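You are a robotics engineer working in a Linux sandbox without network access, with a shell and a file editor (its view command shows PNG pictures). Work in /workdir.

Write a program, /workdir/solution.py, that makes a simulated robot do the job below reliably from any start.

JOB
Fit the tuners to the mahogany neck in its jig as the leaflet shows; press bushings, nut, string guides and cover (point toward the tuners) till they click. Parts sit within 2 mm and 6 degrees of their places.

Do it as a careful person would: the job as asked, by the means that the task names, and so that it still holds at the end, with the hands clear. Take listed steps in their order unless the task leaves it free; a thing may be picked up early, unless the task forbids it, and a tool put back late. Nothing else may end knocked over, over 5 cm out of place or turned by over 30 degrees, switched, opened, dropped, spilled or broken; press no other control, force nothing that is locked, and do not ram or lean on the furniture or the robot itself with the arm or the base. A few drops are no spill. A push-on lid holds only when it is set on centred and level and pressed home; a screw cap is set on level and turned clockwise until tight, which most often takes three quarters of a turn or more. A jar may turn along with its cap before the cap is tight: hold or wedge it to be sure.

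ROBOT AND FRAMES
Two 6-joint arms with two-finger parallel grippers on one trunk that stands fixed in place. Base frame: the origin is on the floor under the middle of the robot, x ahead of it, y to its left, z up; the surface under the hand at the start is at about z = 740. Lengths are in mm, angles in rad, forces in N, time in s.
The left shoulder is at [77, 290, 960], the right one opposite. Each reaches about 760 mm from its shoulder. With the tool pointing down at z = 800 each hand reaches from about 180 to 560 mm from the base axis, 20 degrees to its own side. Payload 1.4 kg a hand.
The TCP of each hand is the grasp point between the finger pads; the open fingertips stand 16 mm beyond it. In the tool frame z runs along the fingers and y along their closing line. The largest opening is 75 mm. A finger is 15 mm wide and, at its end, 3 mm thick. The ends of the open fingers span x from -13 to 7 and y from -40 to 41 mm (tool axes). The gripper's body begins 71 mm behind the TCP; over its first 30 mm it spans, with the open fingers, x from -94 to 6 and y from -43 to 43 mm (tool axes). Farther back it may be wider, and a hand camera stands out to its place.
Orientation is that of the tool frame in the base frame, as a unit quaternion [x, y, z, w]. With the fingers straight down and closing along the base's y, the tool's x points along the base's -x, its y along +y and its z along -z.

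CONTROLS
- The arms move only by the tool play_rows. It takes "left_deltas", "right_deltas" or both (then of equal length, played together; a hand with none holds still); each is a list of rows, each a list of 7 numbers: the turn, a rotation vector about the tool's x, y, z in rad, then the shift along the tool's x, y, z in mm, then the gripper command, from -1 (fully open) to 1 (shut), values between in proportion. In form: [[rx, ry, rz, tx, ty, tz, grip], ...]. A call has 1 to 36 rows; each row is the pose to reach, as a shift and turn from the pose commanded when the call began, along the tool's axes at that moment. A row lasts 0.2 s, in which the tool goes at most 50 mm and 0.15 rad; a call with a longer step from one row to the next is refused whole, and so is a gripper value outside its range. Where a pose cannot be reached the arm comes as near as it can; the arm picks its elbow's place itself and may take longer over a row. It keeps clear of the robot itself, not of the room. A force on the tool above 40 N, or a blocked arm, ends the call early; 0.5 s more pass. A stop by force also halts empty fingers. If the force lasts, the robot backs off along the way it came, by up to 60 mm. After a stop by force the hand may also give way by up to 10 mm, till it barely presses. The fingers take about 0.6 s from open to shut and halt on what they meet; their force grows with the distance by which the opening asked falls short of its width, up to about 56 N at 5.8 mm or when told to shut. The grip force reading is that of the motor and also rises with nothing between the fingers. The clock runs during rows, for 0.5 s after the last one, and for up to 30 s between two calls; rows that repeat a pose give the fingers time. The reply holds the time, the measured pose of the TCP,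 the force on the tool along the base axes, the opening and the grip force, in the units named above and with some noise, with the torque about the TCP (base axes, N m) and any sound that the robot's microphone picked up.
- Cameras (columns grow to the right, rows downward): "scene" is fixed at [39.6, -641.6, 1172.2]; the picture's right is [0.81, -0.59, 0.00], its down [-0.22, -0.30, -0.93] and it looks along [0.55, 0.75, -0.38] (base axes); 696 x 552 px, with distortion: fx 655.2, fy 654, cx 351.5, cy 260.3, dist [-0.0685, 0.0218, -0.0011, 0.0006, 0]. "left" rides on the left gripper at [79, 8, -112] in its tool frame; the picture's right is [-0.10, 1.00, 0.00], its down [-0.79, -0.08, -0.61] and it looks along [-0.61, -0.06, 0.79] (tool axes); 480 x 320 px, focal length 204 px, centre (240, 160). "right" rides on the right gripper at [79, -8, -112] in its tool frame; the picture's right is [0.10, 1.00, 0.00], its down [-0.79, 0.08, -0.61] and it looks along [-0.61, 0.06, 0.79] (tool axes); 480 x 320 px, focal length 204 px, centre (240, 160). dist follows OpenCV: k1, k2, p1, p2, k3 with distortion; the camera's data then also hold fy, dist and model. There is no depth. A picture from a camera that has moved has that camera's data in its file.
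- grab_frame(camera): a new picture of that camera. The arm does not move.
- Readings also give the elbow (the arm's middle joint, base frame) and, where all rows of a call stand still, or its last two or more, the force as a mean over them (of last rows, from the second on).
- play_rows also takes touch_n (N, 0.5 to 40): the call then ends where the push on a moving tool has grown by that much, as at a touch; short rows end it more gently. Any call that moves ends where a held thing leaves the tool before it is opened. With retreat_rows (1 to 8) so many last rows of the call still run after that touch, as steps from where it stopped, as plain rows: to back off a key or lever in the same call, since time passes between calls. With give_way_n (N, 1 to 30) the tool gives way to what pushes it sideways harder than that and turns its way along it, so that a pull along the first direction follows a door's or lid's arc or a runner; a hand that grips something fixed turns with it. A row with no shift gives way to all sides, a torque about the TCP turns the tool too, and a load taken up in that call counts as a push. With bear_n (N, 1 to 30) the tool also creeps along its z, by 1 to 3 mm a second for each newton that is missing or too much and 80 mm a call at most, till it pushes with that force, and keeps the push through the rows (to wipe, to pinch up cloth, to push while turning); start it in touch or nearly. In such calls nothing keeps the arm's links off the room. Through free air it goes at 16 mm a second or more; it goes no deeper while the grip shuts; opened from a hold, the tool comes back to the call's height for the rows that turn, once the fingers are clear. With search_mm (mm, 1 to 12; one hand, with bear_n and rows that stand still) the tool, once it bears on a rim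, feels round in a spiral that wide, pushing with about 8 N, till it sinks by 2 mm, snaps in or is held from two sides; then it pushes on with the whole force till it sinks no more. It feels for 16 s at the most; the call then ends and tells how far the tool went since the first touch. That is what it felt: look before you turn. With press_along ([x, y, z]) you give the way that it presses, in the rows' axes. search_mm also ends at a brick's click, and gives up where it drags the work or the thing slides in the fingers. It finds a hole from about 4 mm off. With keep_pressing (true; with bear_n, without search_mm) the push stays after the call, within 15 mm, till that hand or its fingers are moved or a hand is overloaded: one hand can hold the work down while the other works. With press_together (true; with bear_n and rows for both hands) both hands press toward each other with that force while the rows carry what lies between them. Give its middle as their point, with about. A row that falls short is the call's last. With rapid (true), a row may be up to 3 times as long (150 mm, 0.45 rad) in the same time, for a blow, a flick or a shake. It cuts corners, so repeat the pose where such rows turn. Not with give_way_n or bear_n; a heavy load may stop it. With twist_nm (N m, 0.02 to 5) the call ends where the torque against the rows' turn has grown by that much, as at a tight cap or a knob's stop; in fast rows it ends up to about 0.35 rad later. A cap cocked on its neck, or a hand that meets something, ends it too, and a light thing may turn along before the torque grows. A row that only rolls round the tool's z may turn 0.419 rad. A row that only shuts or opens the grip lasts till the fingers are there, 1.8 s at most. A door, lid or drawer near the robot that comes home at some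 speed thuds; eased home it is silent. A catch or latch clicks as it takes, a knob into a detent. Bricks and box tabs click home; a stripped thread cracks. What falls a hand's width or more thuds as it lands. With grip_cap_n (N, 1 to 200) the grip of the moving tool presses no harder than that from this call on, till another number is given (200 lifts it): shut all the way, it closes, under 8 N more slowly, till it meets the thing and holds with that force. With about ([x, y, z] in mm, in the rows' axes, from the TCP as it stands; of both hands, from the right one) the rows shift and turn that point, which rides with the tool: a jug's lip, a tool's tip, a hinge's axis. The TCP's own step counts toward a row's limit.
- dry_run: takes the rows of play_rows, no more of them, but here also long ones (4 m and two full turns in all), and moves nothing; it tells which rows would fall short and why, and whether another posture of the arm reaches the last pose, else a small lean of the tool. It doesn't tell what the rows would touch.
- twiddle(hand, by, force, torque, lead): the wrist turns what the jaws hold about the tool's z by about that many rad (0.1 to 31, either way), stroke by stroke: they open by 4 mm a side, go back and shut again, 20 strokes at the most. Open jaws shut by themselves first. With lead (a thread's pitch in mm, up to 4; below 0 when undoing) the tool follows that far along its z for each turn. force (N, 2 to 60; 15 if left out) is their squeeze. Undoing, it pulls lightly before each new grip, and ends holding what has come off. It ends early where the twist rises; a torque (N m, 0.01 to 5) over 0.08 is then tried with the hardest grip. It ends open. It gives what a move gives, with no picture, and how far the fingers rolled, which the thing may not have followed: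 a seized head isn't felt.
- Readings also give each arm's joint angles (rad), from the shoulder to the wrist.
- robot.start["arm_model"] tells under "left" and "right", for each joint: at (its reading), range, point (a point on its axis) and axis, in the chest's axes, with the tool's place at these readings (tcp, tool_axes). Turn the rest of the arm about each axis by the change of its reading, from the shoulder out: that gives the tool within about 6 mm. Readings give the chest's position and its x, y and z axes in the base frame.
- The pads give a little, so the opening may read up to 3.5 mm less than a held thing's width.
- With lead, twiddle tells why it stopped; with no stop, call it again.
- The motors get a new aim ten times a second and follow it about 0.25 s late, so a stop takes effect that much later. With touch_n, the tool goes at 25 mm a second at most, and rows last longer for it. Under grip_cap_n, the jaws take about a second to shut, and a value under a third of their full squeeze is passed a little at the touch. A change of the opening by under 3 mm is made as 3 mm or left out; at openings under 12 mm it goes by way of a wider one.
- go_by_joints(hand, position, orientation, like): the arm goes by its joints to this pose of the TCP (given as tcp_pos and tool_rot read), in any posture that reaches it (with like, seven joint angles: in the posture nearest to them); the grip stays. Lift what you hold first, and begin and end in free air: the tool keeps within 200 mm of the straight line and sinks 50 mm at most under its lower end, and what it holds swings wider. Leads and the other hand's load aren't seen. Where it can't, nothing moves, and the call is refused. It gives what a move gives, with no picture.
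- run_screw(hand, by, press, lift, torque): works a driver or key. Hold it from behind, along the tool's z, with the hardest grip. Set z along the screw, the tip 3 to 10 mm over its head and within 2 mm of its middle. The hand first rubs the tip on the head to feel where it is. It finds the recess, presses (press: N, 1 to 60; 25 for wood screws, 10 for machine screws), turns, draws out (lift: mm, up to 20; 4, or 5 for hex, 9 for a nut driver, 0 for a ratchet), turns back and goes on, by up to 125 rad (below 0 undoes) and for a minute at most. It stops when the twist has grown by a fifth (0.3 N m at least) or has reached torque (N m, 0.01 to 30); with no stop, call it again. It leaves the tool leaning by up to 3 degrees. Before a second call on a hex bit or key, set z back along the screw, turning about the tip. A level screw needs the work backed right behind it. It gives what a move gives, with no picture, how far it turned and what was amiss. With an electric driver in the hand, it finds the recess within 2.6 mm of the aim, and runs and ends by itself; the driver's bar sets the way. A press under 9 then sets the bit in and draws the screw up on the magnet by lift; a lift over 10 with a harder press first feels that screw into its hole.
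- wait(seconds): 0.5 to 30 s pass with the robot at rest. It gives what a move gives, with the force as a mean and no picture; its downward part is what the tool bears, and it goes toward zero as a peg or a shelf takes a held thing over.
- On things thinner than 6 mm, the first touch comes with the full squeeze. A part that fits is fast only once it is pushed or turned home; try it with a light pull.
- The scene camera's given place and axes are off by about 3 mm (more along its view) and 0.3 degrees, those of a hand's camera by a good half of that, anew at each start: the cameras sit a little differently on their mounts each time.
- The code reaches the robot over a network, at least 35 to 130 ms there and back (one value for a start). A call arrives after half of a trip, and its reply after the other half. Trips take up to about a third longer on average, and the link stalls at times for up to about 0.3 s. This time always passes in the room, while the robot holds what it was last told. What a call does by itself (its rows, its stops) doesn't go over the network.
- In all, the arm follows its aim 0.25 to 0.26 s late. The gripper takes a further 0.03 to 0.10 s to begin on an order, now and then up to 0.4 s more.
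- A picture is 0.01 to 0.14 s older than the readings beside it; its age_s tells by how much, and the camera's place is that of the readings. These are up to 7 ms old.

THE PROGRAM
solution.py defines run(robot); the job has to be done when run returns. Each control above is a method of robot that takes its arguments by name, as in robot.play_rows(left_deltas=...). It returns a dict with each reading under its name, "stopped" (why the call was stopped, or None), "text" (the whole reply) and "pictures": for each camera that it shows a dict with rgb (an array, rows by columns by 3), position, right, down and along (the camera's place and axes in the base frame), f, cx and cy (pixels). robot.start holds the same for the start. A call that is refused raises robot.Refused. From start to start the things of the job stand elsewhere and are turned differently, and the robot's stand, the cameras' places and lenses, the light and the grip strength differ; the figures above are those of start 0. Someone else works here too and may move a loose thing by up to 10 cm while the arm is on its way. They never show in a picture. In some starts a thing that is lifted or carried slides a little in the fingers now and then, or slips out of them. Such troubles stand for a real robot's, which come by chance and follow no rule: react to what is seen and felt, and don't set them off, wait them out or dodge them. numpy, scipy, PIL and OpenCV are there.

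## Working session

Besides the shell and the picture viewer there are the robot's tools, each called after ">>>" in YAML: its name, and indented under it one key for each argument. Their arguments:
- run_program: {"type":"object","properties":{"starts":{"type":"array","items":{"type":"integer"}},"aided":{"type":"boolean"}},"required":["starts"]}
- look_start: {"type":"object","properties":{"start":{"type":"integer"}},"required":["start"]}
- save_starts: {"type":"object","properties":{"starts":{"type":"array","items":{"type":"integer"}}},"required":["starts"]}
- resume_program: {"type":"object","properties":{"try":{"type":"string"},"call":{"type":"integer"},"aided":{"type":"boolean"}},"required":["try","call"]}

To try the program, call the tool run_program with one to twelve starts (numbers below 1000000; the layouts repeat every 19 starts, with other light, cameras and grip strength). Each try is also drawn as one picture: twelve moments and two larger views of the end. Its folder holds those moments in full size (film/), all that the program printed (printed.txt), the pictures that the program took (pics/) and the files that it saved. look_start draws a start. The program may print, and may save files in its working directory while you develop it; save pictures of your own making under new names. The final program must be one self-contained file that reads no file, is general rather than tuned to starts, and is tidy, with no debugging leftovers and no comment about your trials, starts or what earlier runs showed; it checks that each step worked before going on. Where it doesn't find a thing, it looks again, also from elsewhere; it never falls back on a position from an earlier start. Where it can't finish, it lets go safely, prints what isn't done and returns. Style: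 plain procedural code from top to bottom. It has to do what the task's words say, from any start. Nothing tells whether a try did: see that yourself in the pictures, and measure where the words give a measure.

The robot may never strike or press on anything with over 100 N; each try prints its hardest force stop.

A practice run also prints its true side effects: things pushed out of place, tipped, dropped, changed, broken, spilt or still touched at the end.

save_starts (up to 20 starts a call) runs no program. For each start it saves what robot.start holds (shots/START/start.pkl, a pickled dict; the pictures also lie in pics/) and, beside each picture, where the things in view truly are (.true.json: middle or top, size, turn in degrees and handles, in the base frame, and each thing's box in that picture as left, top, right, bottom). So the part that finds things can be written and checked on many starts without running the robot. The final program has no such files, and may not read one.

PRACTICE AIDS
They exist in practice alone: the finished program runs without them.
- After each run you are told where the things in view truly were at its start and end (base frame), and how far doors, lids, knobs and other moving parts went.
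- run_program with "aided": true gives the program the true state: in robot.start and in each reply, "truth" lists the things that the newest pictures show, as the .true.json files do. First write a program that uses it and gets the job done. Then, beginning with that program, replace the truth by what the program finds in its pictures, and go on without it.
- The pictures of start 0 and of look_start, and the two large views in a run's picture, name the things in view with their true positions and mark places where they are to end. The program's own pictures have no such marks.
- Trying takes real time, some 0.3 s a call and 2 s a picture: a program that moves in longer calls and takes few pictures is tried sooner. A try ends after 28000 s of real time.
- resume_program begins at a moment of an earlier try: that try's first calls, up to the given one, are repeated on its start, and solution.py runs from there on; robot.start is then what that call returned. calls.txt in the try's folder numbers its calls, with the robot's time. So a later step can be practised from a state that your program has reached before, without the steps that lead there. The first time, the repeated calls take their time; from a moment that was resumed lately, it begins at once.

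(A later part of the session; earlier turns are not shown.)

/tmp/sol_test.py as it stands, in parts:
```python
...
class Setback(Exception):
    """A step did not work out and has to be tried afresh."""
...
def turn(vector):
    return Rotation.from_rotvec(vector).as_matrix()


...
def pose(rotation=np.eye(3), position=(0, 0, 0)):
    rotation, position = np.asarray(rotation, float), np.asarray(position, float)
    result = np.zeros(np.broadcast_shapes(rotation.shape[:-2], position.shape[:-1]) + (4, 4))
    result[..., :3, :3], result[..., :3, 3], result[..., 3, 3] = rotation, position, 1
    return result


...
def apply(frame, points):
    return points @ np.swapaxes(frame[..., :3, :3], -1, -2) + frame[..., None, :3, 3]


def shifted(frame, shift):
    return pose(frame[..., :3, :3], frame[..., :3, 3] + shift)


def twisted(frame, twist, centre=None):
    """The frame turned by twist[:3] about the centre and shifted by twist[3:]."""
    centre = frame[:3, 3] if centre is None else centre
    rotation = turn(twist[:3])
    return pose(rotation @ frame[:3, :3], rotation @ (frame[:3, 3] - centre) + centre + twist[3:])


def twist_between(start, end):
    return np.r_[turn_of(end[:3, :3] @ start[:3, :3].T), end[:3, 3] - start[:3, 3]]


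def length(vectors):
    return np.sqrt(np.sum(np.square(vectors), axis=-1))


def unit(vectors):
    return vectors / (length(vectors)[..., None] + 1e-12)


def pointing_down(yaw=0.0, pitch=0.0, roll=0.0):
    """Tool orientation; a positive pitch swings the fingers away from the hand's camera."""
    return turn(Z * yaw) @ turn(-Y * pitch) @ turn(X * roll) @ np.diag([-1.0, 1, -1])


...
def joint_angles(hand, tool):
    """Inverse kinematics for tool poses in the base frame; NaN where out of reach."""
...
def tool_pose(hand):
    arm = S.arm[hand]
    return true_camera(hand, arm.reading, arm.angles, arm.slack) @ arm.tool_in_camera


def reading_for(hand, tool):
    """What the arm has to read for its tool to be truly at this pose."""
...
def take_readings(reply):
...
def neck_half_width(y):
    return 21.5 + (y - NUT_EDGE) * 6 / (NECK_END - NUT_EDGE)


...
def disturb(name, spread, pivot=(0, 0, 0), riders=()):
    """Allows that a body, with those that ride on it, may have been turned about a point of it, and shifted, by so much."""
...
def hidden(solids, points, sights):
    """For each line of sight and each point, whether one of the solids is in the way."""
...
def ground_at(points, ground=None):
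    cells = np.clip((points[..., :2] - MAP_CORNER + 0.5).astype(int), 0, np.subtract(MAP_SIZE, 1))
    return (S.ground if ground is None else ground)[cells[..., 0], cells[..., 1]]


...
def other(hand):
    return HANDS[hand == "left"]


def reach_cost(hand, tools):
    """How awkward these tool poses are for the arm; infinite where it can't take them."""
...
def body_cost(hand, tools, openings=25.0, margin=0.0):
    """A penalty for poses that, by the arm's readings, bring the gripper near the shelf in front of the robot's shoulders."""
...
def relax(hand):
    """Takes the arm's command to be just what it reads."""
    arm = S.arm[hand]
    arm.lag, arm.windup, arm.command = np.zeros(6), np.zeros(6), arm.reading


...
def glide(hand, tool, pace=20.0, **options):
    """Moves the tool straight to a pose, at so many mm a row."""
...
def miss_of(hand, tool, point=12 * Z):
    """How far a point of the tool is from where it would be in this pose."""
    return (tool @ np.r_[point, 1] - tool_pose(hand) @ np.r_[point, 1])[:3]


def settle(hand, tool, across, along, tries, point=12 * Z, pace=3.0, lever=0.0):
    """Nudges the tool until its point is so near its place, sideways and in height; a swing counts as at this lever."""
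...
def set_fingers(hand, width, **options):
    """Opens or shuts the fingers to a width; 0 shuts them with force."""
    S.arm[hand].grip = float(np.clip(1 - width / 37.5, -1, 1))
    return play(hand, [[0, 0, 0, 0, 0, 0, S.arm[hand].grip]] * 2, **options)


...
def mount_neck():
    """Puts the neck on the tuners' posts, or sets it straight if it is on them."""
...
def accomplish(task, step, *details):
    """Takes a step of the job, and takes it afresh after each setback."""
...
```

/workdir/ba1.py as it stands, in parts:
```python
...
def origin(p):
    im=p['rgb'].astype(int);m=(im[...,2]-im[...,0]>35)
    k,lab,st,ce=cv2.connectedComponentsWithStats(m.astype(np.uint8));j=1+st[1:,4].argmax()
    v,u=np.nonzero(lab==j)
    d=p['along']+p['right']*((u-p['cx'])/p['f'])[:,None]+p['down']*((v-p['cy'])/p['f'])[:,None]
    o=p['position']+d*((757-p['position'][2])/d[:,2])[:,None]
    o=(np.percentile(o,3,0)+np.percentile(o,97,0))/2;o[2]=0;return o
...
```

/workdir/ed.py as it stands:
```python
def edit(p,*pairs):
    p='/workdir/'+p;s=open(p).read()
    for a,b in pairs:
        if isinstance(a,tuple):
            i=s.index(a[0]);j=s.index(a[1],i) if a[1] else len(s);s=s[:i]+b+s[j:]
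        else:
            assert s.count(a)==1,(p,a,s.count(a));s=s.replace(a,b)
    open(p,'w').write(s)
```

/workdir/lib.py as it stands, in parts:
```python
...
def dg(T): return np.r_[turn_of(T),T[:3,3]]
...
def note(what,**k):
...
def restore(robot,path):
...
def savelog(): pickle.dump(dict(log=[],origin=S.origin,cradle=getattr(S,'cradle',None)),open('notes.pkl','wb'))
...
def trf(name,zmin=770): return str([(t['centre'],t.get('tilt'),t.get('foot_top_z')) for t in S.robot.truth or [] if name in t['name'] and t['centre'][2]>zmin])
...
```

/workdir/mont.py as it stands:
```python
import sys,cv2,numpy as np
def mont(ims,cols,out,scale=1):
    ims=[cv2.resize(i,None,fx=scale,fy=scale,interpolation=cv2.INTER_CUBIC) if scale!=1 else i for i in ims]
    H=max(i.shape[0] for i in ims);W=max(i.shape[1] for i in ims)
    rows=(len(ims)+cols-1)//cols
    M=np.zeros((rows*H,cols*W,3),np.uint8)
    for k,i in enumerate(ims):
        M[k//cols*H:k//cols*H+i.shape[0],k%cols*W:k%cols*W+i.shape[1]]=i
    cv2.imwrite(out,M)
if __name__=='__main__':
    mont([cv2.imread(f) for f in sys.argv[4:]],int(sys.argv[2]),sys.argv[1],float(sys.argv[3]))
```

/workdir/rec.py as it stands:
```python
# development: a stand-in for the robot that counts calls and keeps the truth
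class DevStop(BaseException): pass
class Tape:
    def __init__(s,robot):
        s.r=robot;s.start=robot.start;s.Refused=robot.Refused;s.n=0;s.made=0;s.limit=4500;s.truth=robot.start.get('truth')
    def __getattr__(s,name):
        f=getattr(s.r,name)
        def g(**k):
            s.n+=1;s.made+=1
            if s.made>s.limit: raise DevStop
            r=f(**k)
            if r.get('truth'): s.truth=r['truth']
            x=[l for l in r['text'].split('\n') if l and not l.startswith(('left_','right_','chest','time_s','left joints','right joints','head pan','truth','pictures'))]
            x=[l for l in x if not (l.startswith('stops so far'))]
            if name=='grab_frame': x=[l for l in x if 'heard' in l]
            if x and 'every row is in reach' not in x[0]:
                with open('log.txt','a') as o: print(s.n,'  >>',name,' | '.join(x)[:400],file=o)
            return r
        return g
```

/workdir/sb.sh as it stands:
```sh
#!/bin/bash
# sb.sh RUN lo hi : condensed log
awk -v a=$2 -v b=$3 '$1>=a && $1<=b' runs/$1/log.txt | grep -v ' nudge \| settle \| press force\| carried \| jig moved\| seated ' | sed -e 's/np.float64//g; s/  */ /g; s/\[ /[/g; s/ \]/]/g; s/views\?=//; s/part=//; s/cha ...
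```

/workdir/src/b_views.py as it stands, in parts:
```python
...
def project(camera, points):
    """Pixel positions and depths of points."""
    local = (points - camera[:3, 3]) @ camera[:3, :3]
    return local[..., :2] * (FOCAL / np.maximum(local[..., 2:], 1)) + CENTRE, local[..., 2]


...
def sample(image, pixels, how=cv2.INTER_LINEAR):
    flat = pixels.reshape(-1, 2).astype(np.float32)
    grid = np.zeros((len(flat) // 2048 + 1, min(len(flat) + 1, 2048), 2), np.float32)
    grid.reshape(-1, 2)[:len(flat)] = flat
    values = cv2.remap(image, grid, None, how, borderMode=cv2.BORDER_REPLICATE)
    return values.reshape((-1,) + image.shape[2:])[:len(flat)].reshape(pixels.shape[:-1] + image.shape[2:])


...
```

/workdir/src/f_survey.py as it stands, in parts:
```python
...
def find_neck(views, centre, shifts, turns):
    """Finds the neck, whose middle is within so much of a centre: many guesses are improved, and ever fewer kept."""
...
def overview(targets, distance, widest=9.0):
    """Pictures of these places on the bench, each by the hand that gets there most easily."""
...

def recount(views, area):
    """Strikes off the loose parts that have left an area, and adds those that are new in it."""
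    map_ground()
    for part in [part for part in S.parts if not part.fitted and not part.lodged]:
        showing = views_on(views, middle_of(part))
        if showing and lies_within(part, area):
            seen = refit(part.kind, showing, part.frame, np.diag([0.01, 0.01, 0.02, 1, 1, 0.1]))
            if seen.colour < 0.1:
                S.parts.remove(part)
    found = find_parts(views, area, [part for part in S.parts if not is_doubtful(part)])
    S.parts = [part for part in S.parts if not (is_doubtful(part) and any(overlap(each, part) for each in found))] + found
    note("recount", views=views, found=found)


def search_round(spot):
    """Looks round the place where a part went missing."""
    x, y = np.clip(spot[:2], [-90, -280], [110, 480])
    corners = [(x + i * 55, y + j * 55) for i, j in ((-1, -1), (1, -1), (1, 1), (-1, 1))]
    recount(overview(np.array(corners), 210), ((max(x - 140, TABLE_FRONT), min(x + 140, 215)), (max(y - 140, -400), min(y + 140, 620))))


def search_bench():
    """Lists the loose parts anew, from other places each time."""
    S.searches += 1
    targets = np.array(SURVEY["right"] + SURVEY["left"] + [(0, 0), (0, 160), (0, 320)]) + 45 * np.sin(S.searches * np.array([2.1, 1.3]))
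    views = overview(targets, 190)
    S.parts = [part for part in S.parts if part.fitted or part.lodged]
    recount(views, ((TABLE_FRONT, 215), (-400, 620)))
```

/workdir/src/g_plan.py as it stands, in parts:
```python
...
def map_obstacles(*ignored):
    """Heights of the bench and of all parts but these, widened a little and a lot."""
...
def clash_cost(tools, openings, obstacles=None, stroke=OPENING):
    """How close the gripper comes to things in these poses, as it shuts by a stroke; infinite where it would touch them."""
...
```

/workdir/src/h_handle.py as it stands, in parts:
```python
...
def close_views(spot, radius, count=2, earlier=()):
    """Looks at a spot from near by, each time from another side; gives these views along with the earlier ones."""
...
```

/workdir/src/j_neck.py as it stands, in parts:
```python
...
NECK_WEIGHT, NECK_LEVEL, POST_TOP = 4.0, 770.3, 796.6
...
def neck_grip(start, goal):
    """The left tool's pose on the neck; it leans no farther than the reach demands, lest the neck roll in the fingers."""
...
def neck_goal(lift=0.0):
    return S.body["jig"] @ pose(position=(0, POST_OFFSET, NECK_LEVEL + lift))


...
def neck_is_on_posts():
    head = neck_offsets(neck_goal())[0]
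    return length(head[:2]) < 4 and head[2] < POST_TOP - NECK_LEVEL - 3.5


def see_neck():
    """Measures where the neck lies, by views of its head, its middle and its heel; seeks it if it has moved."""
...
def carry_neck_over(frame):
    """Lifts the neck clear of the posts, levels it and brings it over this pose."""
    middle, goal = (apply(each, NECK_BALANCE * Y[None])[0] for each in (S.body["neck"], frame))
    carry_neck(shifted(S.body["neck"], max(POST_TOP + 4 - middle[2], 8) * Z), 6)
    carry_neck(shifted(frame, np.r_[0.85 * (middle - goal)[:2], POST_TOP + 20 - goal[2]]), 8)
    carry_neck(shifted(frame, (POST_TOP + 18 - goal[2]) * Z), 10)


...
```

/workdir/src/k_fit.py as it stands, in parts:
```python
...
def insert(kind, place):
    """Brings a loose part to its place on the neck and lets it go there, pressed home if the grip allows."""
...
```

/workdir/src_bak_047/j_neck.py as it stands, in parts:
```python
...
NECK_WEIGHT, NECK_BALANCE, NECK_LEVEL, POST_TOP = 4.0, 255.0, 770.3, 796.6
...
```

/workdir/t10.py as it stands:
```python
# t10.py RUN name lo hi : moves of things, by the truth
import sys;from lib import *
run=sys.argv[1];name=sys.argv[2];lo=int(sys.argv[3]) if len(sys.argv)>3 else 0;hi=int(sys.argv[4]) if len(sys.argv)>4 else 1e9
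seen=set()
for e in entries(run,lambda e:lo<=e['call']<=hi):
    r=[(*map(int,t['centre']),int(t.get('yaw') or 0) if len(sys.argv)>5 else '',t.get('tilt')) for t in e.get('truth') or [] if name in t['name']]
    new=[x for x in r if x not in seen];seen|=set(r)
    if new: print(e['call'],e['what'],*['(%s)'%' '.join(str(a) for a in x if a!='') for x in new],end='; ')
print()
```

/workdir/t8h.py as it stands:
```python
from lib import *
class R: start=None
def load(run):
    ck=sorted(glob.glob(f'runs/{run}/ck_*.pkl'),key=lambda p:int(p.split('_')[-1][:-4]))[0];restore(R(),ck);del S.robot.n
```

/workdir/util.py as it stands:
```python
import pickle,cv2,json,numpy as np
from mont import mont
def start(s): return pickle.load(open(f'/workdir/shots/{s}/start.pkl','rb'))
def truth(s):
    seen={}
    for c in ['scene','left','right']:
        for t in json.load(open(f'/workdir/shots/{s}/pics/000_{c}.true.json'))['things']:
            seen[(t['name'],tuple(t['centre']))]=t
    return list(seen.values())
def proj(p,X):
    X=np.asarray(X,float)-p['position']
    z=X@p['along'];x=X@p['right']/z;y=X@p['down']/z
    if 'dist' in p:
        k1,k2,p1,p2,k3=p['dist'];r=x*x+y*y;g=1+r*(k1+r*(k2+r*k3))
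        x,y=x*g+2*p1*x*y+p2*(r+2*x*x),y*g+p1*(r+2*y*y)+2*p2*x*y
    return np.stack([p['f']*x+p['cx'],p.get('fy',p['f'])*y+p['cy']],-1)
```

View /workdir/v/a.png

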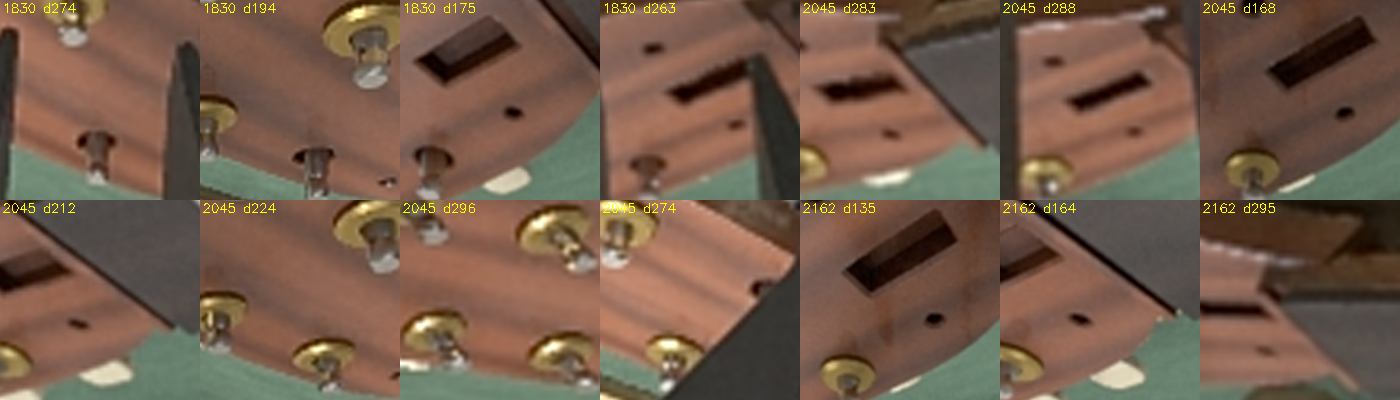

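```bash
cd /workdir && python - <<'E'
from ed import edit
edit('src/f_survey.py',
('''def recount(views, area):''','''def views_behind(views, area, count):
    """These views, and up to so many more of the places in an area that they leave hidden."""
    map_obstacles()
    spots = np.array([(x, y, 0.0) for x in np.arange(*area[0], 4) for y in np.arange(*area[1], 4)])
    spots[:, 2], fresh = ground_at(spots) + 6, views
    for _ in range(count):
        for view in fresh:
            pixels, depth = project(view.camera, spots)
            line = spots + np.multiply.outer(np.arange(2, 60, 3), unit(view.camera[:3, 3] - spots))
            spots = spots[(depth > 300) | (sample(view.mask, pixels, cv2.INTER_NEAREST) > 0) | np.any(ground_at(line) > line[..., 2], 0)]
        if len(spots) < 6:
            break
        company = np.array([np.sum(length(spots - spot) < 30) for spot in spots])
        spot = spots[np.argmax(np.minimum(company, 30) - length(spots[:, :2] - np.mean(area, 1)) / 12)]
        spots, fresh = spots[length(spots - spot) > 20], close_views(spot, 35, 1)
        views = views + fresh
    return views


def recount(views, area):'''),
('''    recount(overview(np.array(corners), 210), ((max(x - 140, TABLE_FRONT), min(x + 140, 215)), (max(y - 140, -400), min(y + 140, 620))))
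''','''    area = (max(x - 140, TABLE_FRONT), min(x + 140, 215)), (max(y - 140, -400), min(y + 140, 620))
    recount(views_behind(overview(np.array(corners), 210), ((x - 70, x + 70), (y - 70, y + 70)), 2), area)
'''),
('''    views = overview(targets, 190)
''','''    views = views_behind(overview(targets, 190), ((-170, 170), (-280, 480)), 4 + 2 * S.searches)
'''))
E
cat src/j_neck.py; grep -c " lost " runs/06[4-9]_*/log.txt runs/07*/log.txt | grep -v ":0" | tr '\n' ' '
```

```text
# ---------------------------------------------------------------- the neck

NECK_WEIGHT, NECK_LEVEL, POST_TOP = 4.0, 770.3, 796.6
NECK_SEARCH = [(60, -330), (-60, -330), (-60, -170), (60, -170), (60, 0), (-60, 0), (-60, 200), (60, 200)]


def neck_grip(start, goal):
    """The left tool's pose on the neck; it leans no farther than the reach demands, lest the neck roll in the fingers."""
    choices = np.array([(yaw, pitch, lean) for yaw in (-90, 90) for pitch in range(-20, 31, 5) for lean in range(0, 33, 2)]) * DEG
    grips = np.array([pose(turn(-Y * lean) @ pointing_down(yaw, pitch), (0, NECK_BALANCE, 16 + 7 * lean)) for yaw, pitch, lean in choices])
    grips[:, 2, 3] += np.clip(TABLE + 4 - apply(start, NECK_BALANCE * Y[None])[0, 2], 0, 3)
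    costs = 8 * choices[:, 2] ** 2 + 0.08 * np.maximum(choices[:, 2] / DEG - 18, 0) ** 2 + 3 * (choices[:, 1] - 0.1) ** 2
    for frame, weight in ((start, 0.3), (shifted(start, 45 * Z), 0.3), (goal, 1), (shifted(goal, 45 * Z), 0.3)):
        costs += weight * (reach_cost("left", frame @ grips) + body_cost("left", frame @ grips, 70))
    if costs.min() == np.inf:
        raise Setback("the neck is out of reach")
    note("neckgrip", choice=choices[costs.argmin()] / DEG, cost=costs.min())
    return grips[costs.argmin()]


def neck_goal(lift=0.0):
    return S.body["jig"] @ pose(position=(0, POST_OFFSET, NECK_LEVEL + lift))


def neck_offsets(goal):
    """How far the neck's head, its middle and its heel are from where this pose has them."""
    points = np.outer([0, NECK_BALANCE, NECK_END], Y)
    return apply(S.body["neck"], points) - apply(goal, points)


def neck_is_down(across=1.3):
    """Whether the neck lies true; the margin kept for errors of measurement shrinks with each setback."""
    (head, middle, _), across = neck_offsets(neck_goal()), min(across + 0.2 * S.setbacks, 1.9)
    return max(length(head[:2]), length(middle[:2])) < across and max(abs(head[2]), abs(middle[2])) < 1.5


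def neck_is_on_posts():
    head = neck_offsets(neck_goal())[0]
    return length(head[:2]) < 4 and head[2] < POST_TOP - NECK_LEVEL - 3.5


def see_neck():
    """Measures where the neck lies, by views of its head, its middle and its heel; seeks it if it has moved."""
    known = S.body["neck"]
    for sought in (False, True):
        if sought:
            x, y = apply(known, NECK_BALANCE * Y[None])[0, :2]
            targets = [(np.clip(x + i, -110, 130), np.clip(y + j, -250, 480)) for i, j in NECK_SEARCH]
            find_neck(overview(np.array(targets), 250), (x, y, 765), (110, 110, 25), (0.07, 0.5, 0.5))
        disturb("neck", [0.003, 0.02, 0.005, 1.5, 1.5, 1], NECK_BALANCE * Y)
        disturb("jig", [0, 0, 0.001, 0.4, 0.4, 0], 240 * Y)
        views = overview(apply(S.body["neck"], np.outer([-45, 60, 250, 490], Y))[:, :2], 210)
        note("neck", views=views, off=list(neck_offsets(neck_goal())), neck=dg(S.body["neck"]), truth_=trf("mahog", 0))
        if sum(view.neck_matches for view in views) > 70 * len(views) > 0:
            return
    S.body["neck"] = known
    raise Setback("the neck isn't to be found")


def see_carried_neck(hands, doubt=1.0):
    """Measures how the neck hangs in the left hand, whose arm flexes under the load."""
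    arm, state, part = S.arm["left"], ARM_STATE["left"], BODY_STATE["neck"]
    S.body["neck"] = tool_pose("left") @ arm.held.frame
    S.spread[state, state][-6:, -6:] += np.diag(2 * doubt * REMAINDER) ** 2
    modes, carried = error_modes("left", arm.reading, arm.angles, arm.slack), np.eye(STATE_SIZE)
    modes[3:] += np.cross(modes[:3].T, S.body["neck"][:3, 3] - tool_pose("left")[:3, 3]).T
    carried[part], carried[part, state] = 0, modes
    S.spread = carried @ S.spread @ carried.T
    disturb("neck", [0.02, 0.015 * doubt, 0.002 * doubt, 0.4 * doubt, 2.5, 0.4 * doubt], NECK_BALANCE * Y)
    for hand in hands:
        look(hand)
    note("carried", views=[S.seen[hand] for hand in hands], off=list(neck_offsets(neck_goal())), roll=dg(S.body["neck"])[1] / DEG)
    arm.held.frame = inverse(tool_pose("left")) @ S.body["neck"]


def steer_neck(frame):
    held = S.arm["left"].held
    nudge("left", frame @ inverse(held.frame), (held.frame @ [0, 80, 0, 1])[:3], [170, 60, 200])


def grasp_neck():
    arm, grip = S.arm["left"], neck_grip(S.body["neck"], neck_goal())
    tool = S.body["neck"] @ grip
    arm.grip = 1 - 70 / 37.5
    travel("left", shifted(tool, -45 * tool[:3, 2]))
    disturb("neck", [0.001, 0.005, 0.001, 1, 1, 0.3], NECK_BALANCE * Y)
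    if look("left").neck_matches < 25:
        raise Setback("the neck isn't where it was")
    tool = S.body["neck"] @ grip
    glide("left", shifted(tool, -12 * tool[:3, 2]), 8)
    settle("left", tool, 1.5, 2, 4, np.zeros(3), pace=5)
    miss = miss_of("left", tool, np.zeros(3))
    if length(miss) > 6:
        raise Setback("the fingers don't get down beside the neck")
    set_fingers("left", 0)
    note("shut", miss=twist_between(tool, tool_pose("left")), width=arm.width)
    arm.held = Record(kind="neck", frame=inverse(tool_pose("left")) @ S.body["neck"], width=48)
    check_grip("left")
    see_carried_neck(["left"], 3)
    bear("left", NECK_WEIGHT)
    see_carried_neck(["left"], 2)


def release_neck(frame):
    """Lets the neck down the last bit to this pose, and takes the hand off it."""
    steer_neck(shifted(frame, -Z))
    S.body["neck"] = frame
    bear("left", 0.0)
    S.arm["left"].held = None
    set_fingers("left", 66)
    tool = tool_pose("left")
    glide("left", shifted(tool, -45 * tool[:3, 2]), 8)


def carry_neck(frame, pace):
    if glide("left", frame @ inverse(S.arm["left"].held.frame), pace)["stopped"]:
        raise Setback("the neck met something on its way")
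    see_carried_neck(["left"], 2)


def carry_neck_over(frame):
    """Lifts the neck clear of the posts, levels it and brings it over this pose."""
    middle, goal = (apply(each, NECK_BALANCE * Y[None])[0] for each in (S.body["neck"], frame))
    carry_neck(shifted(S.body["neck"], max(POST_TOP + 4 - middle[2], 8) * Z), 6)
    carry_neck(shifted(frame, np.r_[0.85 * (middle - goal)[:2], POST_TOP + 20 - goal[2]]), 8)
    carry_neck(shifted(frame, (POST_TOP + 18 - goal[2]) * Z), 10)


def put_neck_down():
    """Lets go of the neck where it is safe: on the posts if it is on them, or else on its cradle."""
    see_carried_neck(["left"], 2)
    frame = neck_goal() if neck_is_on_posts() else S.cradle
    if frame is S.cradle:
        carry_neck_over(frame)
    for lift in (10, 3, 3):
        steer_neck(shifted(frame, lift * Z))
        see_carried_neck(["left"])
    release_neck(frame)


def lower_neck():
    """Steers the carried neck, watched by the right camera, over the posts and down on them."""
    clear, waited = POST_TOP - NECK_LEVEL, 0
    travel("right", viewpoint("right", neck_goal(clear + 10)[:3, 3], 200, steepness=17 * DEG)[0], np.inf)
    for _ in range(90):
        see_carried_neck(HANDS)
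        head, middle, heel = neck_offsets(neck_goal())
        astray = max(length(head[:2]), abs(middle[0]) / 1.4) - 0.07 * waited
        if neck_is_on_posts():
            lift = max(head[2] - 9, 3)
            if head[2] < 5.5 and heel[2] < 6 and astray < 0.6:
                return
        elif astray < (0.9 if head[2] > clear + 1.5 else 1.6) and head[2] < clear + 7 and middle[2] > clear - 1.5:
            lift, waited = clear - 7, -1
        else:
            lift = clear + 4
        waited += lift in (3, clear + 4) or waited < 0
        steer_neck(neck_goal(lift))
    raise Setback("the neck won't go down over the posts")


def mount_neck():
    """Puts the neck on the tuners' posts, or sets it straight if it is on them."""
    see_neck()
    if S.setbacks and not neck_is_on_posts():
        if abs(neck_offsets(neck_goal())[0, 0]) < 95:
            grasp_neck()
            put_neck_down()
            see_neck()
        seat_tuners()
    if not neck_is_down():
        grasp_neck()
        if not neck_is_on_posts():
            carry_neck_over(neck_goal())
        lower_neck()
        release_neck(neck_goal())
        see_neck()
    if not neck_is_down():
        raise Setback("the neck doesn't lie true")
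    note_neck_in_place()
runs/064_start11/log.txt:1 runs/064_start12/log.txt:4 runs/064_start17/log.txt:2 runs/064_start2/log.txt:5 runs/064_start4/log.txt:2 runs/064_start5/log.txt:1 runs/069_start11/log.txt:1 runs/069_start12/log.txt:1 runs/069_start13/log.txt:1 runs/069_start9/log.txt:1 runs/070_start0/log.txt:1 runs/070_start12/log.txt:1 runs/070_start3/log.txt:1 runs/071_start25/log.txt:1 runs/071_start33/log.txt:3 runs/071_start34/log.txt:1 runs/071_start38/log.txt:1 
```

```bash
cd /workdir && n=$(grep "name=the tuners" runs/071_start33/log.txt | cut -d' ' -f1); ./sb.sh 071_start33 $n $((n+420)) 170 | head -70; python t10.py 071_start33 neck $n 3000 y
```

```text
576 checkpoint name=the tuners
602 neck m122/71,m179/126,m179/153,m189/174 off=[147.6 5.9 -6.],[141.6 5.8 -5.7],[134.8 5.7 -5.3] neck=[0.1 0.1 1.5 148.9 7.7 764.3] truth_=[([685.0, 227.0, 777.0], 0, [7
602 neckgrip choice=[90. 0. 28.] cost=12.12
618 shut miss=[-0.4 -0.7 -0.3 1.2 0.1 1.7] width=45.80
624 lost width=0.00 at=[152.3 260.4 849.1]
624 setback the neck isn't in the fingers as it should be
662 neck m52/3,m85/30,m119/94,m146/127 off=[150.1 4.3 -5.1],[144.5 4.2 -5.3],[138.1 4.1 -5.5] neck=[-0. -0.4 1.4 151.2 5.9 765.2] truth_=[([700.0, 227.0, 777.0], 0, [764.
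699 neck m172/165,m190/185 off=[171.8 5.9 -5.3],[156.3 5.3 -5.7],[138.6 4.8 -6.1] neck=[-0.1 0.4 3.6 172.7 7.4 765.] truth_=[([700.0, 227.0, 777.0], 0, [764.0, 791.0])]
711 neckgrip choice=[-90. 25. 30.] cost=17.65
722 shut miss=[-0.2 -0.9 0.1 0.8 -1.1 0.8] width=44.90
727 >> play_rows stopped in row 5 (left hand): the held thing left the tool; the commanded pose is now the measured one
728 lost width=0.00 at=[165.9 260.1 827.]
728 setback the neck isn't in the fingers as it should be
752 neck m123/118,m171/169 off=[179.5 7.3 -3.8],[161.6 6.6 -4.9],[141.3 5.9 -6.2] neck=[-0.2 -1. 4.2 180.7 9.1 766.5] truth_=[([711.0, 228.0, 777.0], 0, [764.0, 791.0])]
763 neckgrip choice=[-90. 30. 30.] cost=17.77
778 shut miss=[-0. -1.2 0. 3. 0.1 -1.2] width=44.50
780 >> play_rows stopped in row 14 (left hand): the held thing left the tool; the commanded pose is now the measured one
781 lost width=24.40 at=[173.9 263.8 802.2]
781 setback the neck isn't in the fingers as it should be
782 >> play_rows stopped in row 9 (left hand): the force on the tool changed by as much as was asked; the commanded pose now lies on the row's line, as far along as the t
808 neck m42/38,m28/22 off=[181. 8.4 -7.],[160.2 7.5 -7.6],[136.5 6.5 -8.2] neck=[-0.2 2.1 4.9 182.4 10.4 763.3] truth_=[([730.0, 227.0, 768.0], 33, [732.0, 805.0])]
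846 neck m108/12,m52/4 off=[122.5 -77.5 6.6],[228.6 -101.9 -20.2],[349.3 -129.6 -50.7] neck=[-0.7 25. -25.4 123.4 -75.6 776.9] truth_=[([730.0, 227.0, 768.0], 33, [732.0,
846 setback the neck isn't to be found
868 neck m46/41,m25/16 off=[181. 8. -7.1],[159.6 7.1 -7.2],[135.3 6. -7.2] neck=[-0.1 2.6 5. 182.2 9.9 763.2] truth_=[([730.0, 227.0, 768.0], 33, [732.0, 805.0])]
909 neck m105/10,m58/10 off=[123.5 -81.6 6.7],[223.6 -103.1 -18.2],[337.5 -127.7 -46.6] neck=[-0.6 24.8 -23.9 124.2 -79.6 777.] truth_=[([730.0, 227.0, 768.0], 33, [732.0
909 setback the neck isn't to be found
931 neck m39/35,m22/15 off=[180.3 8.8 -6.5],[159.4 7.9 -7.4],[135.6 6.9 -8.5] neck=[-0.3 2.2 4.9 181.8 10.8 763.8] truth_=[([730.0, 227.0, 768.0], 33, [732.0, 805.0])]
963 neck m137/3 off=[108.7 -33.5 15.7],[225.7 -64.1 -17.8],[359. -98.9 -55.9] neck=[-0.8 28.4 -28.6 110.2 -31.7 786.] truth_=[([730.0, 227.0, 768.0], 33, [732.0, 805.0])]
963 setback the neck isn't to be found
985 neck m38/35,m32/17 off=[179. 8.9 -6.3],[158.6 8. -6.9],[135.4 7. -7.5] neck=[-0.2 2.6 4.8 180.1 10.6 764.] truth_=[([730.0, 227.0, 768.0], 33, [732.0, 805.0])]
576 seated (685 227 777 -88 0); 618 shut (684 227 778 -88 0); 624 lost (700 227 777 -86 0); 722 shut (701 227 777 -86 0); 726 carried (701 227 778 -86 0); 728 lost (721 229 786 -85 56); 742 jig (711 228 777 -84 0); 778 shut (708 228 778 -84 0); 781 lost (727 229 786 -85 55); 798 jig (730 227 768 -88 33); 
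```

```bash
cd /workdir && grep -H "neckgrip" runs/06[4-9]_*/log.txt runs/07[01]*/log.txt | sed 's/runs.//; s/.log.txt//; s/neckgrip choice=//; s/  */ /g' | awk '{print}' | grep -v " [0-9]\.\] \| 1[0-2]\.\] " | tr '\n' ';'; cat > t66.py <<'E'
from t8h import *
restore(R(),'runs/071_start33/ck_576.pkl'); del S.robot.n
print(S.origin, dg(S.body['neck']), S.state[:6]/DEG)
for drag in (-15,0,10,20,25,30):
    st=shifted(S.body['neck'],-drag*X);out=[]
    for lean in range(10,33,2):
        best=0
        for yaw in(-90,90):
            for pitch in range(-20,31,5):
                g=pose(turn(-Y*lean*DEG)@pointing_down(yaw*DEG,pitch*DEG),(0,NECK_BALANCE,16+7*lean*DEG))
                q=joint_angles('left',reading_for('left',st@g))
                if reach_cost('left',(st@g)[None])[0]<np.inf or True:
                    if not np.isnan(q).any() and np.all(q>LOWER+.03) and np.all(q<UPPER-.03) and q[2]>best: best=q[2];bp=(yaw,pitch)
        out.append('%d:%.2f'%(lean,best)+(str(bp).replace(' ','') if best and lean in(20,28) else ''))
    print(drag,*out)
E
python t66.py
```

```text
064_start0:419 [90. 5. 18.] cost=1.24;064_start11:874 [-90. 10. 30.] cost=3.01;064_start12:1508 [90. 5. 30.] cost=2.94;064_start12:1600 [90. 0. 33.] cost=3.93;064_start12:1685 [90. 5. 33.] cost=3.94;064_start12:1783 [-90. 10. 36.] cost=4.04;064_start5:488 [ 90. -10. 15.] cost=1.25;069_start10:594 [90. 5. 14.] cost=0.84;069_start11:914 [-90. 10. 24.] cost=6.38;069_start11:1043 [-90. 5. 28.] cost=11.98;069_start12:743 [-90. 20. 22.] cost=5.29;069_start13:529 [90. 0. 20.] cost=2.73;069_start14:480 [-90. 20. 28.] cost=12.17;069_start14:2485 [90. 5. 14.] cost=0.57;069_start16:476 [90. 0. 24.] cost=6.22;069_start18:454 [90. 5. 14.] cost=0.82;069_start9:480 [90. -5. 20.] cost=3.49;070_start0:523 [90. 5.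 18.] cost=1.24;070_start12:651 [-90. 20. 22.] cost=5.66;070_start14:590 [-90. 25. 26.] cost=11.96;070_start14:688 [-90. 20. 28.] cost=12.26;070_start18:410 [90. 5. 14.] cost=0.82;071_start25:742 [90. 0. 18.] cost=2.49;071_start31:742 [-90. 20. 22.] cost=5.71;071_start32:572 [90. 0. 20.] cost=2.73;071_start33:602 [90. 0. 28.] cost=12.12;071_start33:711 [-90. 25. 30.] cost=17.65;071_start33:763 [-90. 30. 30.] cost=17.77;071_start38:593 [90. 5. 18.] cost=1.27;[549.45 -18.6    0.  ] [  0.     0.     0.03 149.09   8.04 764.19] [ 0.29 -0.39 -0.48 -2.76  0.67  0.99]
-15 10:0.00 12:0.00 14:0.00 16:0.00 18:0.00 20:0.00 22:0.00 24:0.00 26:0.00 28:0.43(90,-10) 30:0.53 32:0.69
0 10:0.00 12:0.00 14:0.00 16:0.00 18:0.00 20:0.00 22:0.00 24:0.46 26:0.59 28:0.69(-90,25) 30:0.81 32:0.90
10 10:0.00 12:0.00 14:0.00 16:0.00 18:0.00 20:0.00 22:0.43 24:0.58 26:0.73 28:0.84(-90,25) 30:0.93 32:1.01
20 10:0.00 12:0.00 14:0.00 16:0.00 18:0.35 20:0.60(90,5) 22:0.62 24:0.76 26:0.87 28:0.96(-90,25) 30:1.04 32:1.11
25 10:0.00 12:0.00 14:0.00 16:0.00 18:0.47 20:0.55(-90,25) 22:0.71 24:0.83 26:0.93 28:1.01(-90,25) 30:1.09 32:1.16
30 10:0.00 12:0.00 14:0.00 16:0.44 18:0.46 20:0.66(-90,25) 22:0.79 24:0.90 26:0.98 28:1.06(-90,25) 30:1.13 32:1.20
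```

```bash
cd /workdir && ./sb.sh 070_start3 400 560 150 | head -14; python t10.py 070_start3 neck 400 600 y; python t10.py 070_start3 tuner 465 600 y; cat mk.py; ls runs/070_start3 | grep ck; grep -n "carried" runs/070_start3/log.txt | tail -n 3 | cut -c1-160
```

```text
402 shut miss=[-0.2 -0. 0.1 -0.3 0.9 -0.3] width=4.60
409 held m240/96 <near tuner [-20.8 41.9 770.9] t0 c0.71 e0.53> ch=[0.5 0.1 0.4 -0.3 0.3 -0.3]
414 tap aim=[0. -0.2 0.] over=[0.3 -0.2 5.2] off=[-0.1 0.4 1.9]
415 sink z=-0.31
424 measure m479/143,m373/104 <near tuner [-20.6 41.8 759.2] t0 c0.80 e0.50> off=[0.4 -0.2 -0. 0.2 0.1 -0.5]
424 checkpoint name=a tuner
455 neck m269/141,m212/133,m250/217,m179/171 off=[115. 8.3 -5.9],[122.1 8.2 -5.7],[130.2 8.1 -5.5] neck=[0. -0. -1.6 114.7 10. 764.4] truth_=[([564.0,
455 neckgrip choice=[90. 5. 10.] cost=0.43
463 shut miss=[0.2 0.3 -0.1 0.6 0.3 -0.8] width=47.10
471 >> play_rows stopped in row 10 (left hand): the held thing left the tool; the commanded pose is now the measured one
471 lost width=0.00 at=[33.8 254.8 849.5]
471 setback the neck isn't in the fingers as it should be
504 neck m48/1,m65/2,m5/5,m22/8 off=[104.3 7.1 47.4],[103.9 7.1 47.6],[103.4 7.1 47.9] neck=[0.1 -0.3 -0. 104.2 8.7 817.7] truth_=[([505.0, 221.0, 770
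550 neck m14/1,m0/0,m3/3,m3/3 off=[199.4 -76.1 -9.5],[213.8 -77.1 -26.3],[230.3 -78.2 -45.5] neck=[-3.9 -2.1 -3.3 199.4 -74.5 760.8] truth_=[([505.0, 
402 shut (564 230 777 -92 0); 463 shut (563 230 778 -92 0); 468 carried (557 230 802 -92 2); 470 carried (546 228 830 -90 0); 471 lost (505 221 770 -90 38); 
466 carried (478 21 777 -89 0) (478 -19 777 -89 0) (477 -59 777 -90 0) (406 21 777 89 0) (406 -60 777 90 0) (406 -19 777 90 0) (328 -53 753 -88 0) (264 269 744 118 180) (332 79 753 -94 0) (279 186 744 -88 0) (342 -13 746 180 67) (278 77 744 -38 0); 471 lost (498 21 772 -88 38) (498 -15 773 -76 34) (497 -58 773 -87 37); 
# mk.py CHECKPOINT|- 'body' : writes an experiment as solution.py
import sys,textwrap
ck=sys.argv[1];body=sys.stdin.read()
open('/workdir/solution.py','w').write('''import os;os.environ['OMP_NUM_THREADS']='1';os.environ['OPENBLAS_NUM_THREADS']='1'
import sys;sys.path.insert(0,'/workdir')
from lib import *
from rec import Tape,DevStop
def run(robot):
    robot=Tape(robot);t0=time.time()
    try:
        %s
%s
    except (Setback,DevStop) as e: print('STOP',repr(e))
    finally: savelog();print(robot.n,'%%.0fs'%%(time.time()-t0))
'''%("begin(robot)" if ck=='-' else "restore(robot,'/workdir/runs/%s.pkl')"%ck,textwrap.indent(body,' '*8)))
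ck_178.pkl
ck_226.pkl
ck_280.pkl
ck_327.pkl
ck_380.pkl
ck_424.pkl
451:466 carried views=m120/59 off=[115.    8.   -6.3],[121.9   7.9  -4.9],[129.6   7.7  -3.4] roll=-0.15
452:468 carried views=m130/58 off=[108.6   9.   16.4],[115.9   8.8  19.6],[124.3   8.7  23.1] roll=1.47
453:470 carried views=m151/55 off=[104.3   6.4  46.8],[104.2   6.4  47.3],[104.2   6.4  48. ] roll=-0.30
```

```bash
cd /workdir && cp -r src src_bak_074 && python - <<'E'
from ed import edit
import re
s=open('src/j_neck.py').read()
a=s.index('def neck_grip'); b=s.index('def neck_goal')
s=s[:a]+'''def neck_grip(start, goal, along=NECK_BALANCE):
    """The left tool's pose on the neck; it leans no farther than the reach demands, lest the neck roll in the fingers."""
    choices = np.array([(yaw * DEG, pitch * DEG, lean * DEG, lift) for yaw in (-90, 90) for pitch in range(-20, 31, 5)
                        for lean in range(-24, 39, 2) for lift in (0, 4, 8)])
    grips = np.array([pose(turn(-Y * lean) @ pointing_down(yaw, pitch), (0, along, 16 + 7 * abs(lean) + lift)) for yaw, pitch, lean, lift in choices])
    _, pitches, leans, lifts = choices.T
    costs = 8 * leans**2 + 0.08 * np.maximum(abs(leans) / DEG - 18, 0) ** 2 + 3 * (pitches - 0.1) ** 2 + 0.3 * lifts
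    for frame, weight in ((start, 0.3), (shifted(start, 45 * Z), 0.3), (goal, 1), (shifted(goal, 45 * Z), 0.3)):
        costs += weight * (reach_cost("left", frame @ grips) + body_cost("left", frame @ grips, NECK_OPENING))
    S.neck_known = False
    map_obstacles()
    S.neck_known = True
    costs += np.minimum(clash_cost(start @ grips, NECK_OPENING, stroke=NECK_OPENING - 45), 25)
    if costs.min() == np.inf:
        raise Setback("the neck is out of reach")
    note("neckgrip", choice=choices[costs.argmin()] / [DEG, DEG, DEG, 1], cost=costs.min())
    return grips[costs.argmin()]


'''+s[b:]
open('src/j_neck.py','w').write(s)
edit('src/j_neck.py',
('NECK_WEIGHT, NECK_LEVEL, POST_TOP = 4.0, 770.3, 796.6','NECK_WEIGHT, NECK_LEVEL, POST_TOP, NECK_OPENING = 4.0, 770.3, 796.6, 66.0'),
('''def neck_offsets(goal):''','''def neck_berth():
    """Where on its cradle the neck is best taken from: as it lay, or nearer to the robot if that is far off."""
    distance = length((S.cradle @ [0, NECK_BALANCE, 0, 1])[:2] + S.origin[:2] - [60, 300])
    return shifted(S.cradle, -X * np.clip(S.cradle[0, 3] - 105, 0, 25) * (distance > 603))


def neck_offsets(goal):'''),
('''            find_neck(overview(np.array(targets), 250), (x, y, 765), (110, 110, 25), (0.07, 0.5, 0.5))
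''','''            views = overview(np.array(targets), 250)
            find_neck(views, (x, y, 765), (110, 110, 25), (0.07, 1.3, 0.4))
            note("findneck", views=views, neck=dg(S.body["neck"]), truth_=trf("mahog", 0))
'''),
('''> 70 * len(views) > 0:''','''> max(70 - 10 * S.setbacks, 40) * len(views) > 0:'''),
('''def grasp_neck():
    arm, grip = S.arm["left"], neck_grip(S.body["neck"], neck_goal())
    tool = S.body["neck"] @ grip
    arm.grip = 1 - 70 / 37.5
''','''def reach_round_neck(grip):
    """Brings the open left fingers down on both sides of the neck."""
    tool = S.body["neck"] @ grip
    S.arm["left"].grip = 1 - NECK_OPENING / 37.5
'''),
('''    miss = miss_of("left", tool, np.zeros(3))
    if length(miss) > 6:
        raise Setback("the fingers don't get down beside the neck")
    set_fingers("left", 0)
    note("shut", miss=twist_between(tool, tool_pose("left")), width=arm.width)
''','''    note("shut", miss=twist_between(tool, tool_pose("left")))
    if length(miss_of("left", tool, np.zeros(3))) > 6:
        raise Setback("the fingers don't get down beside the neck")


def leave_neck():
    S.arm["left"].held = None
    set_fingers("left", NECK_OPENING)
    tool = tool_pose("left")
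    glide("left", shifted(tool, -45 * tool[:3, 2]), 8)


def draw_neck_in():
    """Slides a neck that lies far off to its berth, between loose fingers: first on one block of the cradle, then on the other."""
    for along, block, pivot in ((175, -20, 517), (335, 517, -20)):
        way = apply(neck_berth() - S.body["neck"], block * Y[None])[0]
        if way[0] < -8 and abs(way[2]) < 3:
            reach_round_neck(neck_grip(S.body["neck"], neck_berth(), along))
            set_fingers("left", 2 * neck_half_width(along) + 4)
            tool = shifted(tool_pose("left"), (way[0] * (pivot - along) / (pivot - block) - 2.5) * X)
            glide("left", tool, 3)
            settle("left", tool, 1.5, 3, 2, np.zeros(3))
            leave_neck()
            centre = apply(S.body["neck"], pivot * Y[None])[0]
            S.body["neck"] = twisted(S.body["neck"], np.r_[0, 0, way[0] / (pivot - block), 0, 0, 0], centre)
            disturb("neck", [0, 0, 0.008, 1, 1, 0], pivot * Y)
            see_neck()


def grasp_neck(goal):
    arm = S.arm["left"]
    reach_round_neck(neck_grip(S.body["neck"], goal))
    set_fingers("left", 0)
'''),
('''    S.arm["left"].held = None
    set_fingers("left", 66)
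    tool = tool_pose("left")
    glide("left", shifted(tool, -45 * tool[:3, 2]), 8)


def carry_neck(''','''    leave_neck()


def carry_neck('''),
('''    frame = neck_goal() if neck_is_on_posts() else S.cradle
    if frame is S.cradle:
        carry_neck_over(frame)
''','''    frame = neck_goal() if neck_is_on_posts() else neck_berth()
    if not neck_is_on_posts():
        carry_neck_over(frame)
'''),
('''        if abs(neck_offsets(neck_goal())[0, 0]) < 95:
            grasp_neck()
''','''        if abs(neck_offsets(neck_goal())[0, 0]) < 95:
            grasp_neck(neck_berth())
'''),
('''        grasp_neck()
        if not neck_is_on_posts():''','''        draw_neck_in()
        grasp_neck(neck_goal())
        if not neck_is_on_posts():'''))
E
sed -n '/^def draw_neck_in/,/^def grasp_neck/p' src/j_neck.py >/dev/null; cat > t67.py <<'E'
from t8h import *
import lib
for run,ck in (('071_start33',576),('071_start38',571),('070_start3',424),('071_start25',721)):
    restore(R(),f'runs/{run}/ck_{ck}.pkl'); del S.robot.n
    t=time.time()
    for st,go,al in((S.body['neck'],neck_goal(),255),(S.body['neck'],neck_berth(),175),(S.body['neck'],neck_berth(),335),(neck_berth(),neck_goal(),255)):
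        g=neck_grip(st,go,al); print(run,al,(neck_berth()-S.cradle)[0,3].round(),'lean',round(np.degrees(np.arctan2(g[0,2],-g[2,2]))),g[:3,3].round(1),joint_angles('left',shifted(st@g,S.origin))[2].round(2),end=' | ')
    print(round(time.time()-t,1))
E
python t67.py
```

```text
071_start33 255 -25.0 lean 26 [  0.  255.   19.2] 0.67 | 071_start33 175 -25.0 lean 28 [  0.  175.   19.4] 0.69 | 071_start33 335 -25.0 lean 26 [  0.  335.   19.2] 0.68 | 071_start33 255 -25.0 lean 22 [  0.  255.   18.7] 0.77 | 0.4
071_start38 255 0.0 lean 18 [  0.  255.   18.2] 1.2 | 071_start38 175 0.0 lean 20 [  0.  175.   18.4] 1.22 | 071_start38 335 0.0 lean 18 [  0.  335.   18.2] 1.23 | 071_start38 255 0.0 lean 18 [  0.  255.   18.2] 1.19 | 0.4
070_start3 255 0.0 lean 10 [  0.  255.   17.2] 1.34 | 070_start3 175 0.0 lean 14 [  0.  175.   17.7] 1.42 | 070_start3 335 0.0 lean 14 [  0.  335.   17.7] 1.46 | 070_start3 255 0.0 lean 10 [  0.  255.   17.2] 1.33 | 0.4
071_start25 255 0.0 lean 18 [  0.  255.   18.2] 0.85 | 071_start25 175 0.0 lean 20 [  0.  175.   18.4] 0.91 | 071_start25 335 0.0 lean 20 [  0.  335.   18.4] 0.97 | 071_start25 255 0.0 lean 18 [  0.  255.   18.2] 0.84 | 0.4
```

```bash
cd /workdir && cat > solution.py <<'E'
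import os;os.environ['OMP_NUM_THREADS']='1';os.environ['OPENBLAS_NUM_THREADS']='1'
import sys;sys.path.insert(0,'/workdir')
from lib import *
from rec import Tape,DevStop
def run(robot):
    robot=Tape(robot);t0=time.time();s=int(os.getcwd().split('start')[-1].split('_')[0])
    try:
        if s==33:
            restore(robot,'/workdir/runs/071_start33/ck_576.pkl')
            accomplish("the neck",mount_neck)
        if s==3:
            restore(robot,'/workdir/runs/070_start3/ck_424.pkl');robot.n=471
            take_readings(robot.start)
            for h in HANDS: relax(h)
            S.arm['left'].grip=1.;S.active='left'
            S.body['neck']=shifted(neck_goal(47),104*X)
            first=[1]
            def step():
                if first: first.pop();raise Setback('dropped')
                mount_neck()
            accomplish("the neck",step)
        if s==25:
            restore(robot,'/workdir/runs/071_start25/ck_1948.pkl')
            accomplish(*STEPS[8])
    except (Setback,DevStop,Defeat) as e: print('STOP',repr(e))
    finally: savelog();print(robot.n,'%.0fs'%(time.time()-t0))
E
cat rec.py
```

```text
# development: a stand-in for the robot that counts calls and keeps the truth
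class DevStop(BaseException): pass
class Tape:
    def __init__(s,robot):
        s.r=robot;s.start=robot.start;s.Refused=robot.Refused;s.n=0;s.made=0;s.limit=4500;s.truth=robot.start.get('truth')
    def __getattr__(s,name):
        f=getattr(s.r,name)
        def g(**k):
            s.n+=1;s.made+=1
            if s.made>s.limit: raise DevStop
            r=f(**k)
            if r.get('truth'): s.truth=r['truth']
            x=[l for l in r['text'].split('\n') if l and not l.startswith(('left_','right_','chest','time_s','left joints','right joints','head pan','truth','pictures'))]
            x=[l for l in x if not (l.startswith('stops so far'))]
            if name=='grab_frame': x=[l for l in x if 'heard' in l]
            if x and 'every row is in reach' not in x[0]:
                with open('log.txt','a') as o: print(s.n,'  >>',name,' | '.join(x)[:400],file=o)
            return r
        return g
```

>>> resume_program:
  try: "runs/071_start33"
  call: 576
  aided: true

```text
start 33: the program ran to its end; ended at 1065 s after 313 calls; force stops 0; side effects: none; picture: runs/077_start33/film.png
truly, at the start (base frame, mm): mahogany neck middle [685.0, 227.0, 777.0], turned -88.0 degrees; bass side tuner middle [421.0, -139.0, 767.0], turned 98.0 degrees; bass side tuner middle [548.0, -166.0, 767.0], turned -95.0 degrees; bass side tuner middle [603.0, -153.0, 767.0], turned -8.0 degrees; treble side tuner middle [410.0, -220.0, 769.0], turned -72.0 degrees; treble side tuner middle [501.0, -233.0, 767.0], turned -65.0 degrees; treble side tuner middle [591.0, -287.0, 769.0], turned -12.0 degrees; tuner bushing middle [376.0, 195.0, 744.0], turned -12.0 degrees; tuner bushing middle [447.0, 52.0, 744.0], turned 114.0 degrees; tuner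 bushing middle [390.0, 118.0, 753.0], turned -1.0 degrees; tuner bushing middle [412.0, 31.0, 753.0], turned -90.0 degrees; tuner bushing middle [399.0, -53.0, 753.0], turned -85.0 degrees; tuner bushing middle [446.0, -26.0, 744.0], turned 76.0 degrees; bone nut middle [384.0, 378.0, 750.0], turned -180.0 degrees; truss rod cover middle [430.0, 368.0, 754.0], turned -81.0 degrees; string guide middle [423.0, 131.0, 753.0], turned 151.0 degrees
truly, at the end (base frame, mm): mahogany neck middle [543.0, 221.0, 783.0], turned -90.0 degrees; bass side tuner middle [579.0, 21.0, 777.0], turned -89.0 degrees; bass side tuner middle [579.0, -59.0, 777.0], turned -89.0 degrees; bass side tuner middle [579.0, -20.0, 777.0], turned -90.0 degrees; treble side tuner middle [507.0, -20.0, 777.0], turned 90.0 degrees; treble side tuner middle [508.0, -60.0, 777.0], turned 91.0 degrees; treble side tuner middle [508.0, 20.0, 777.0], turned 90.0 degrees; tuner bushing middle [376.0, 195.0, 744.0], turned -12.0 degrees; tuner bushing middle [447.0, 52.0, 744.0], turned 114.0 degrees; tuner bushing middle [390.0, 118.0, 753.0], turned -1.0 degrees; tuner bushing middle [412.0, 31.0, 753.0], turned -90.0 degrees; tuner bushing middle [399.0, -53.0, 753.0], turned -85.0 degrees; tuner bushing middle [446.0, -26.0, 744.0], turned 76.0 degrees; bone nut middle [384.0, 378.0, 750.0], turned -180.0 degrees; truss rod cover middle [430.0, 368.0, 754.0], turned -81.0 degrees; string guide middle [423.0, 131.0, 753.0], turned 151.0 degrees
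the neck: the neck isn't to be found
889 135s
```

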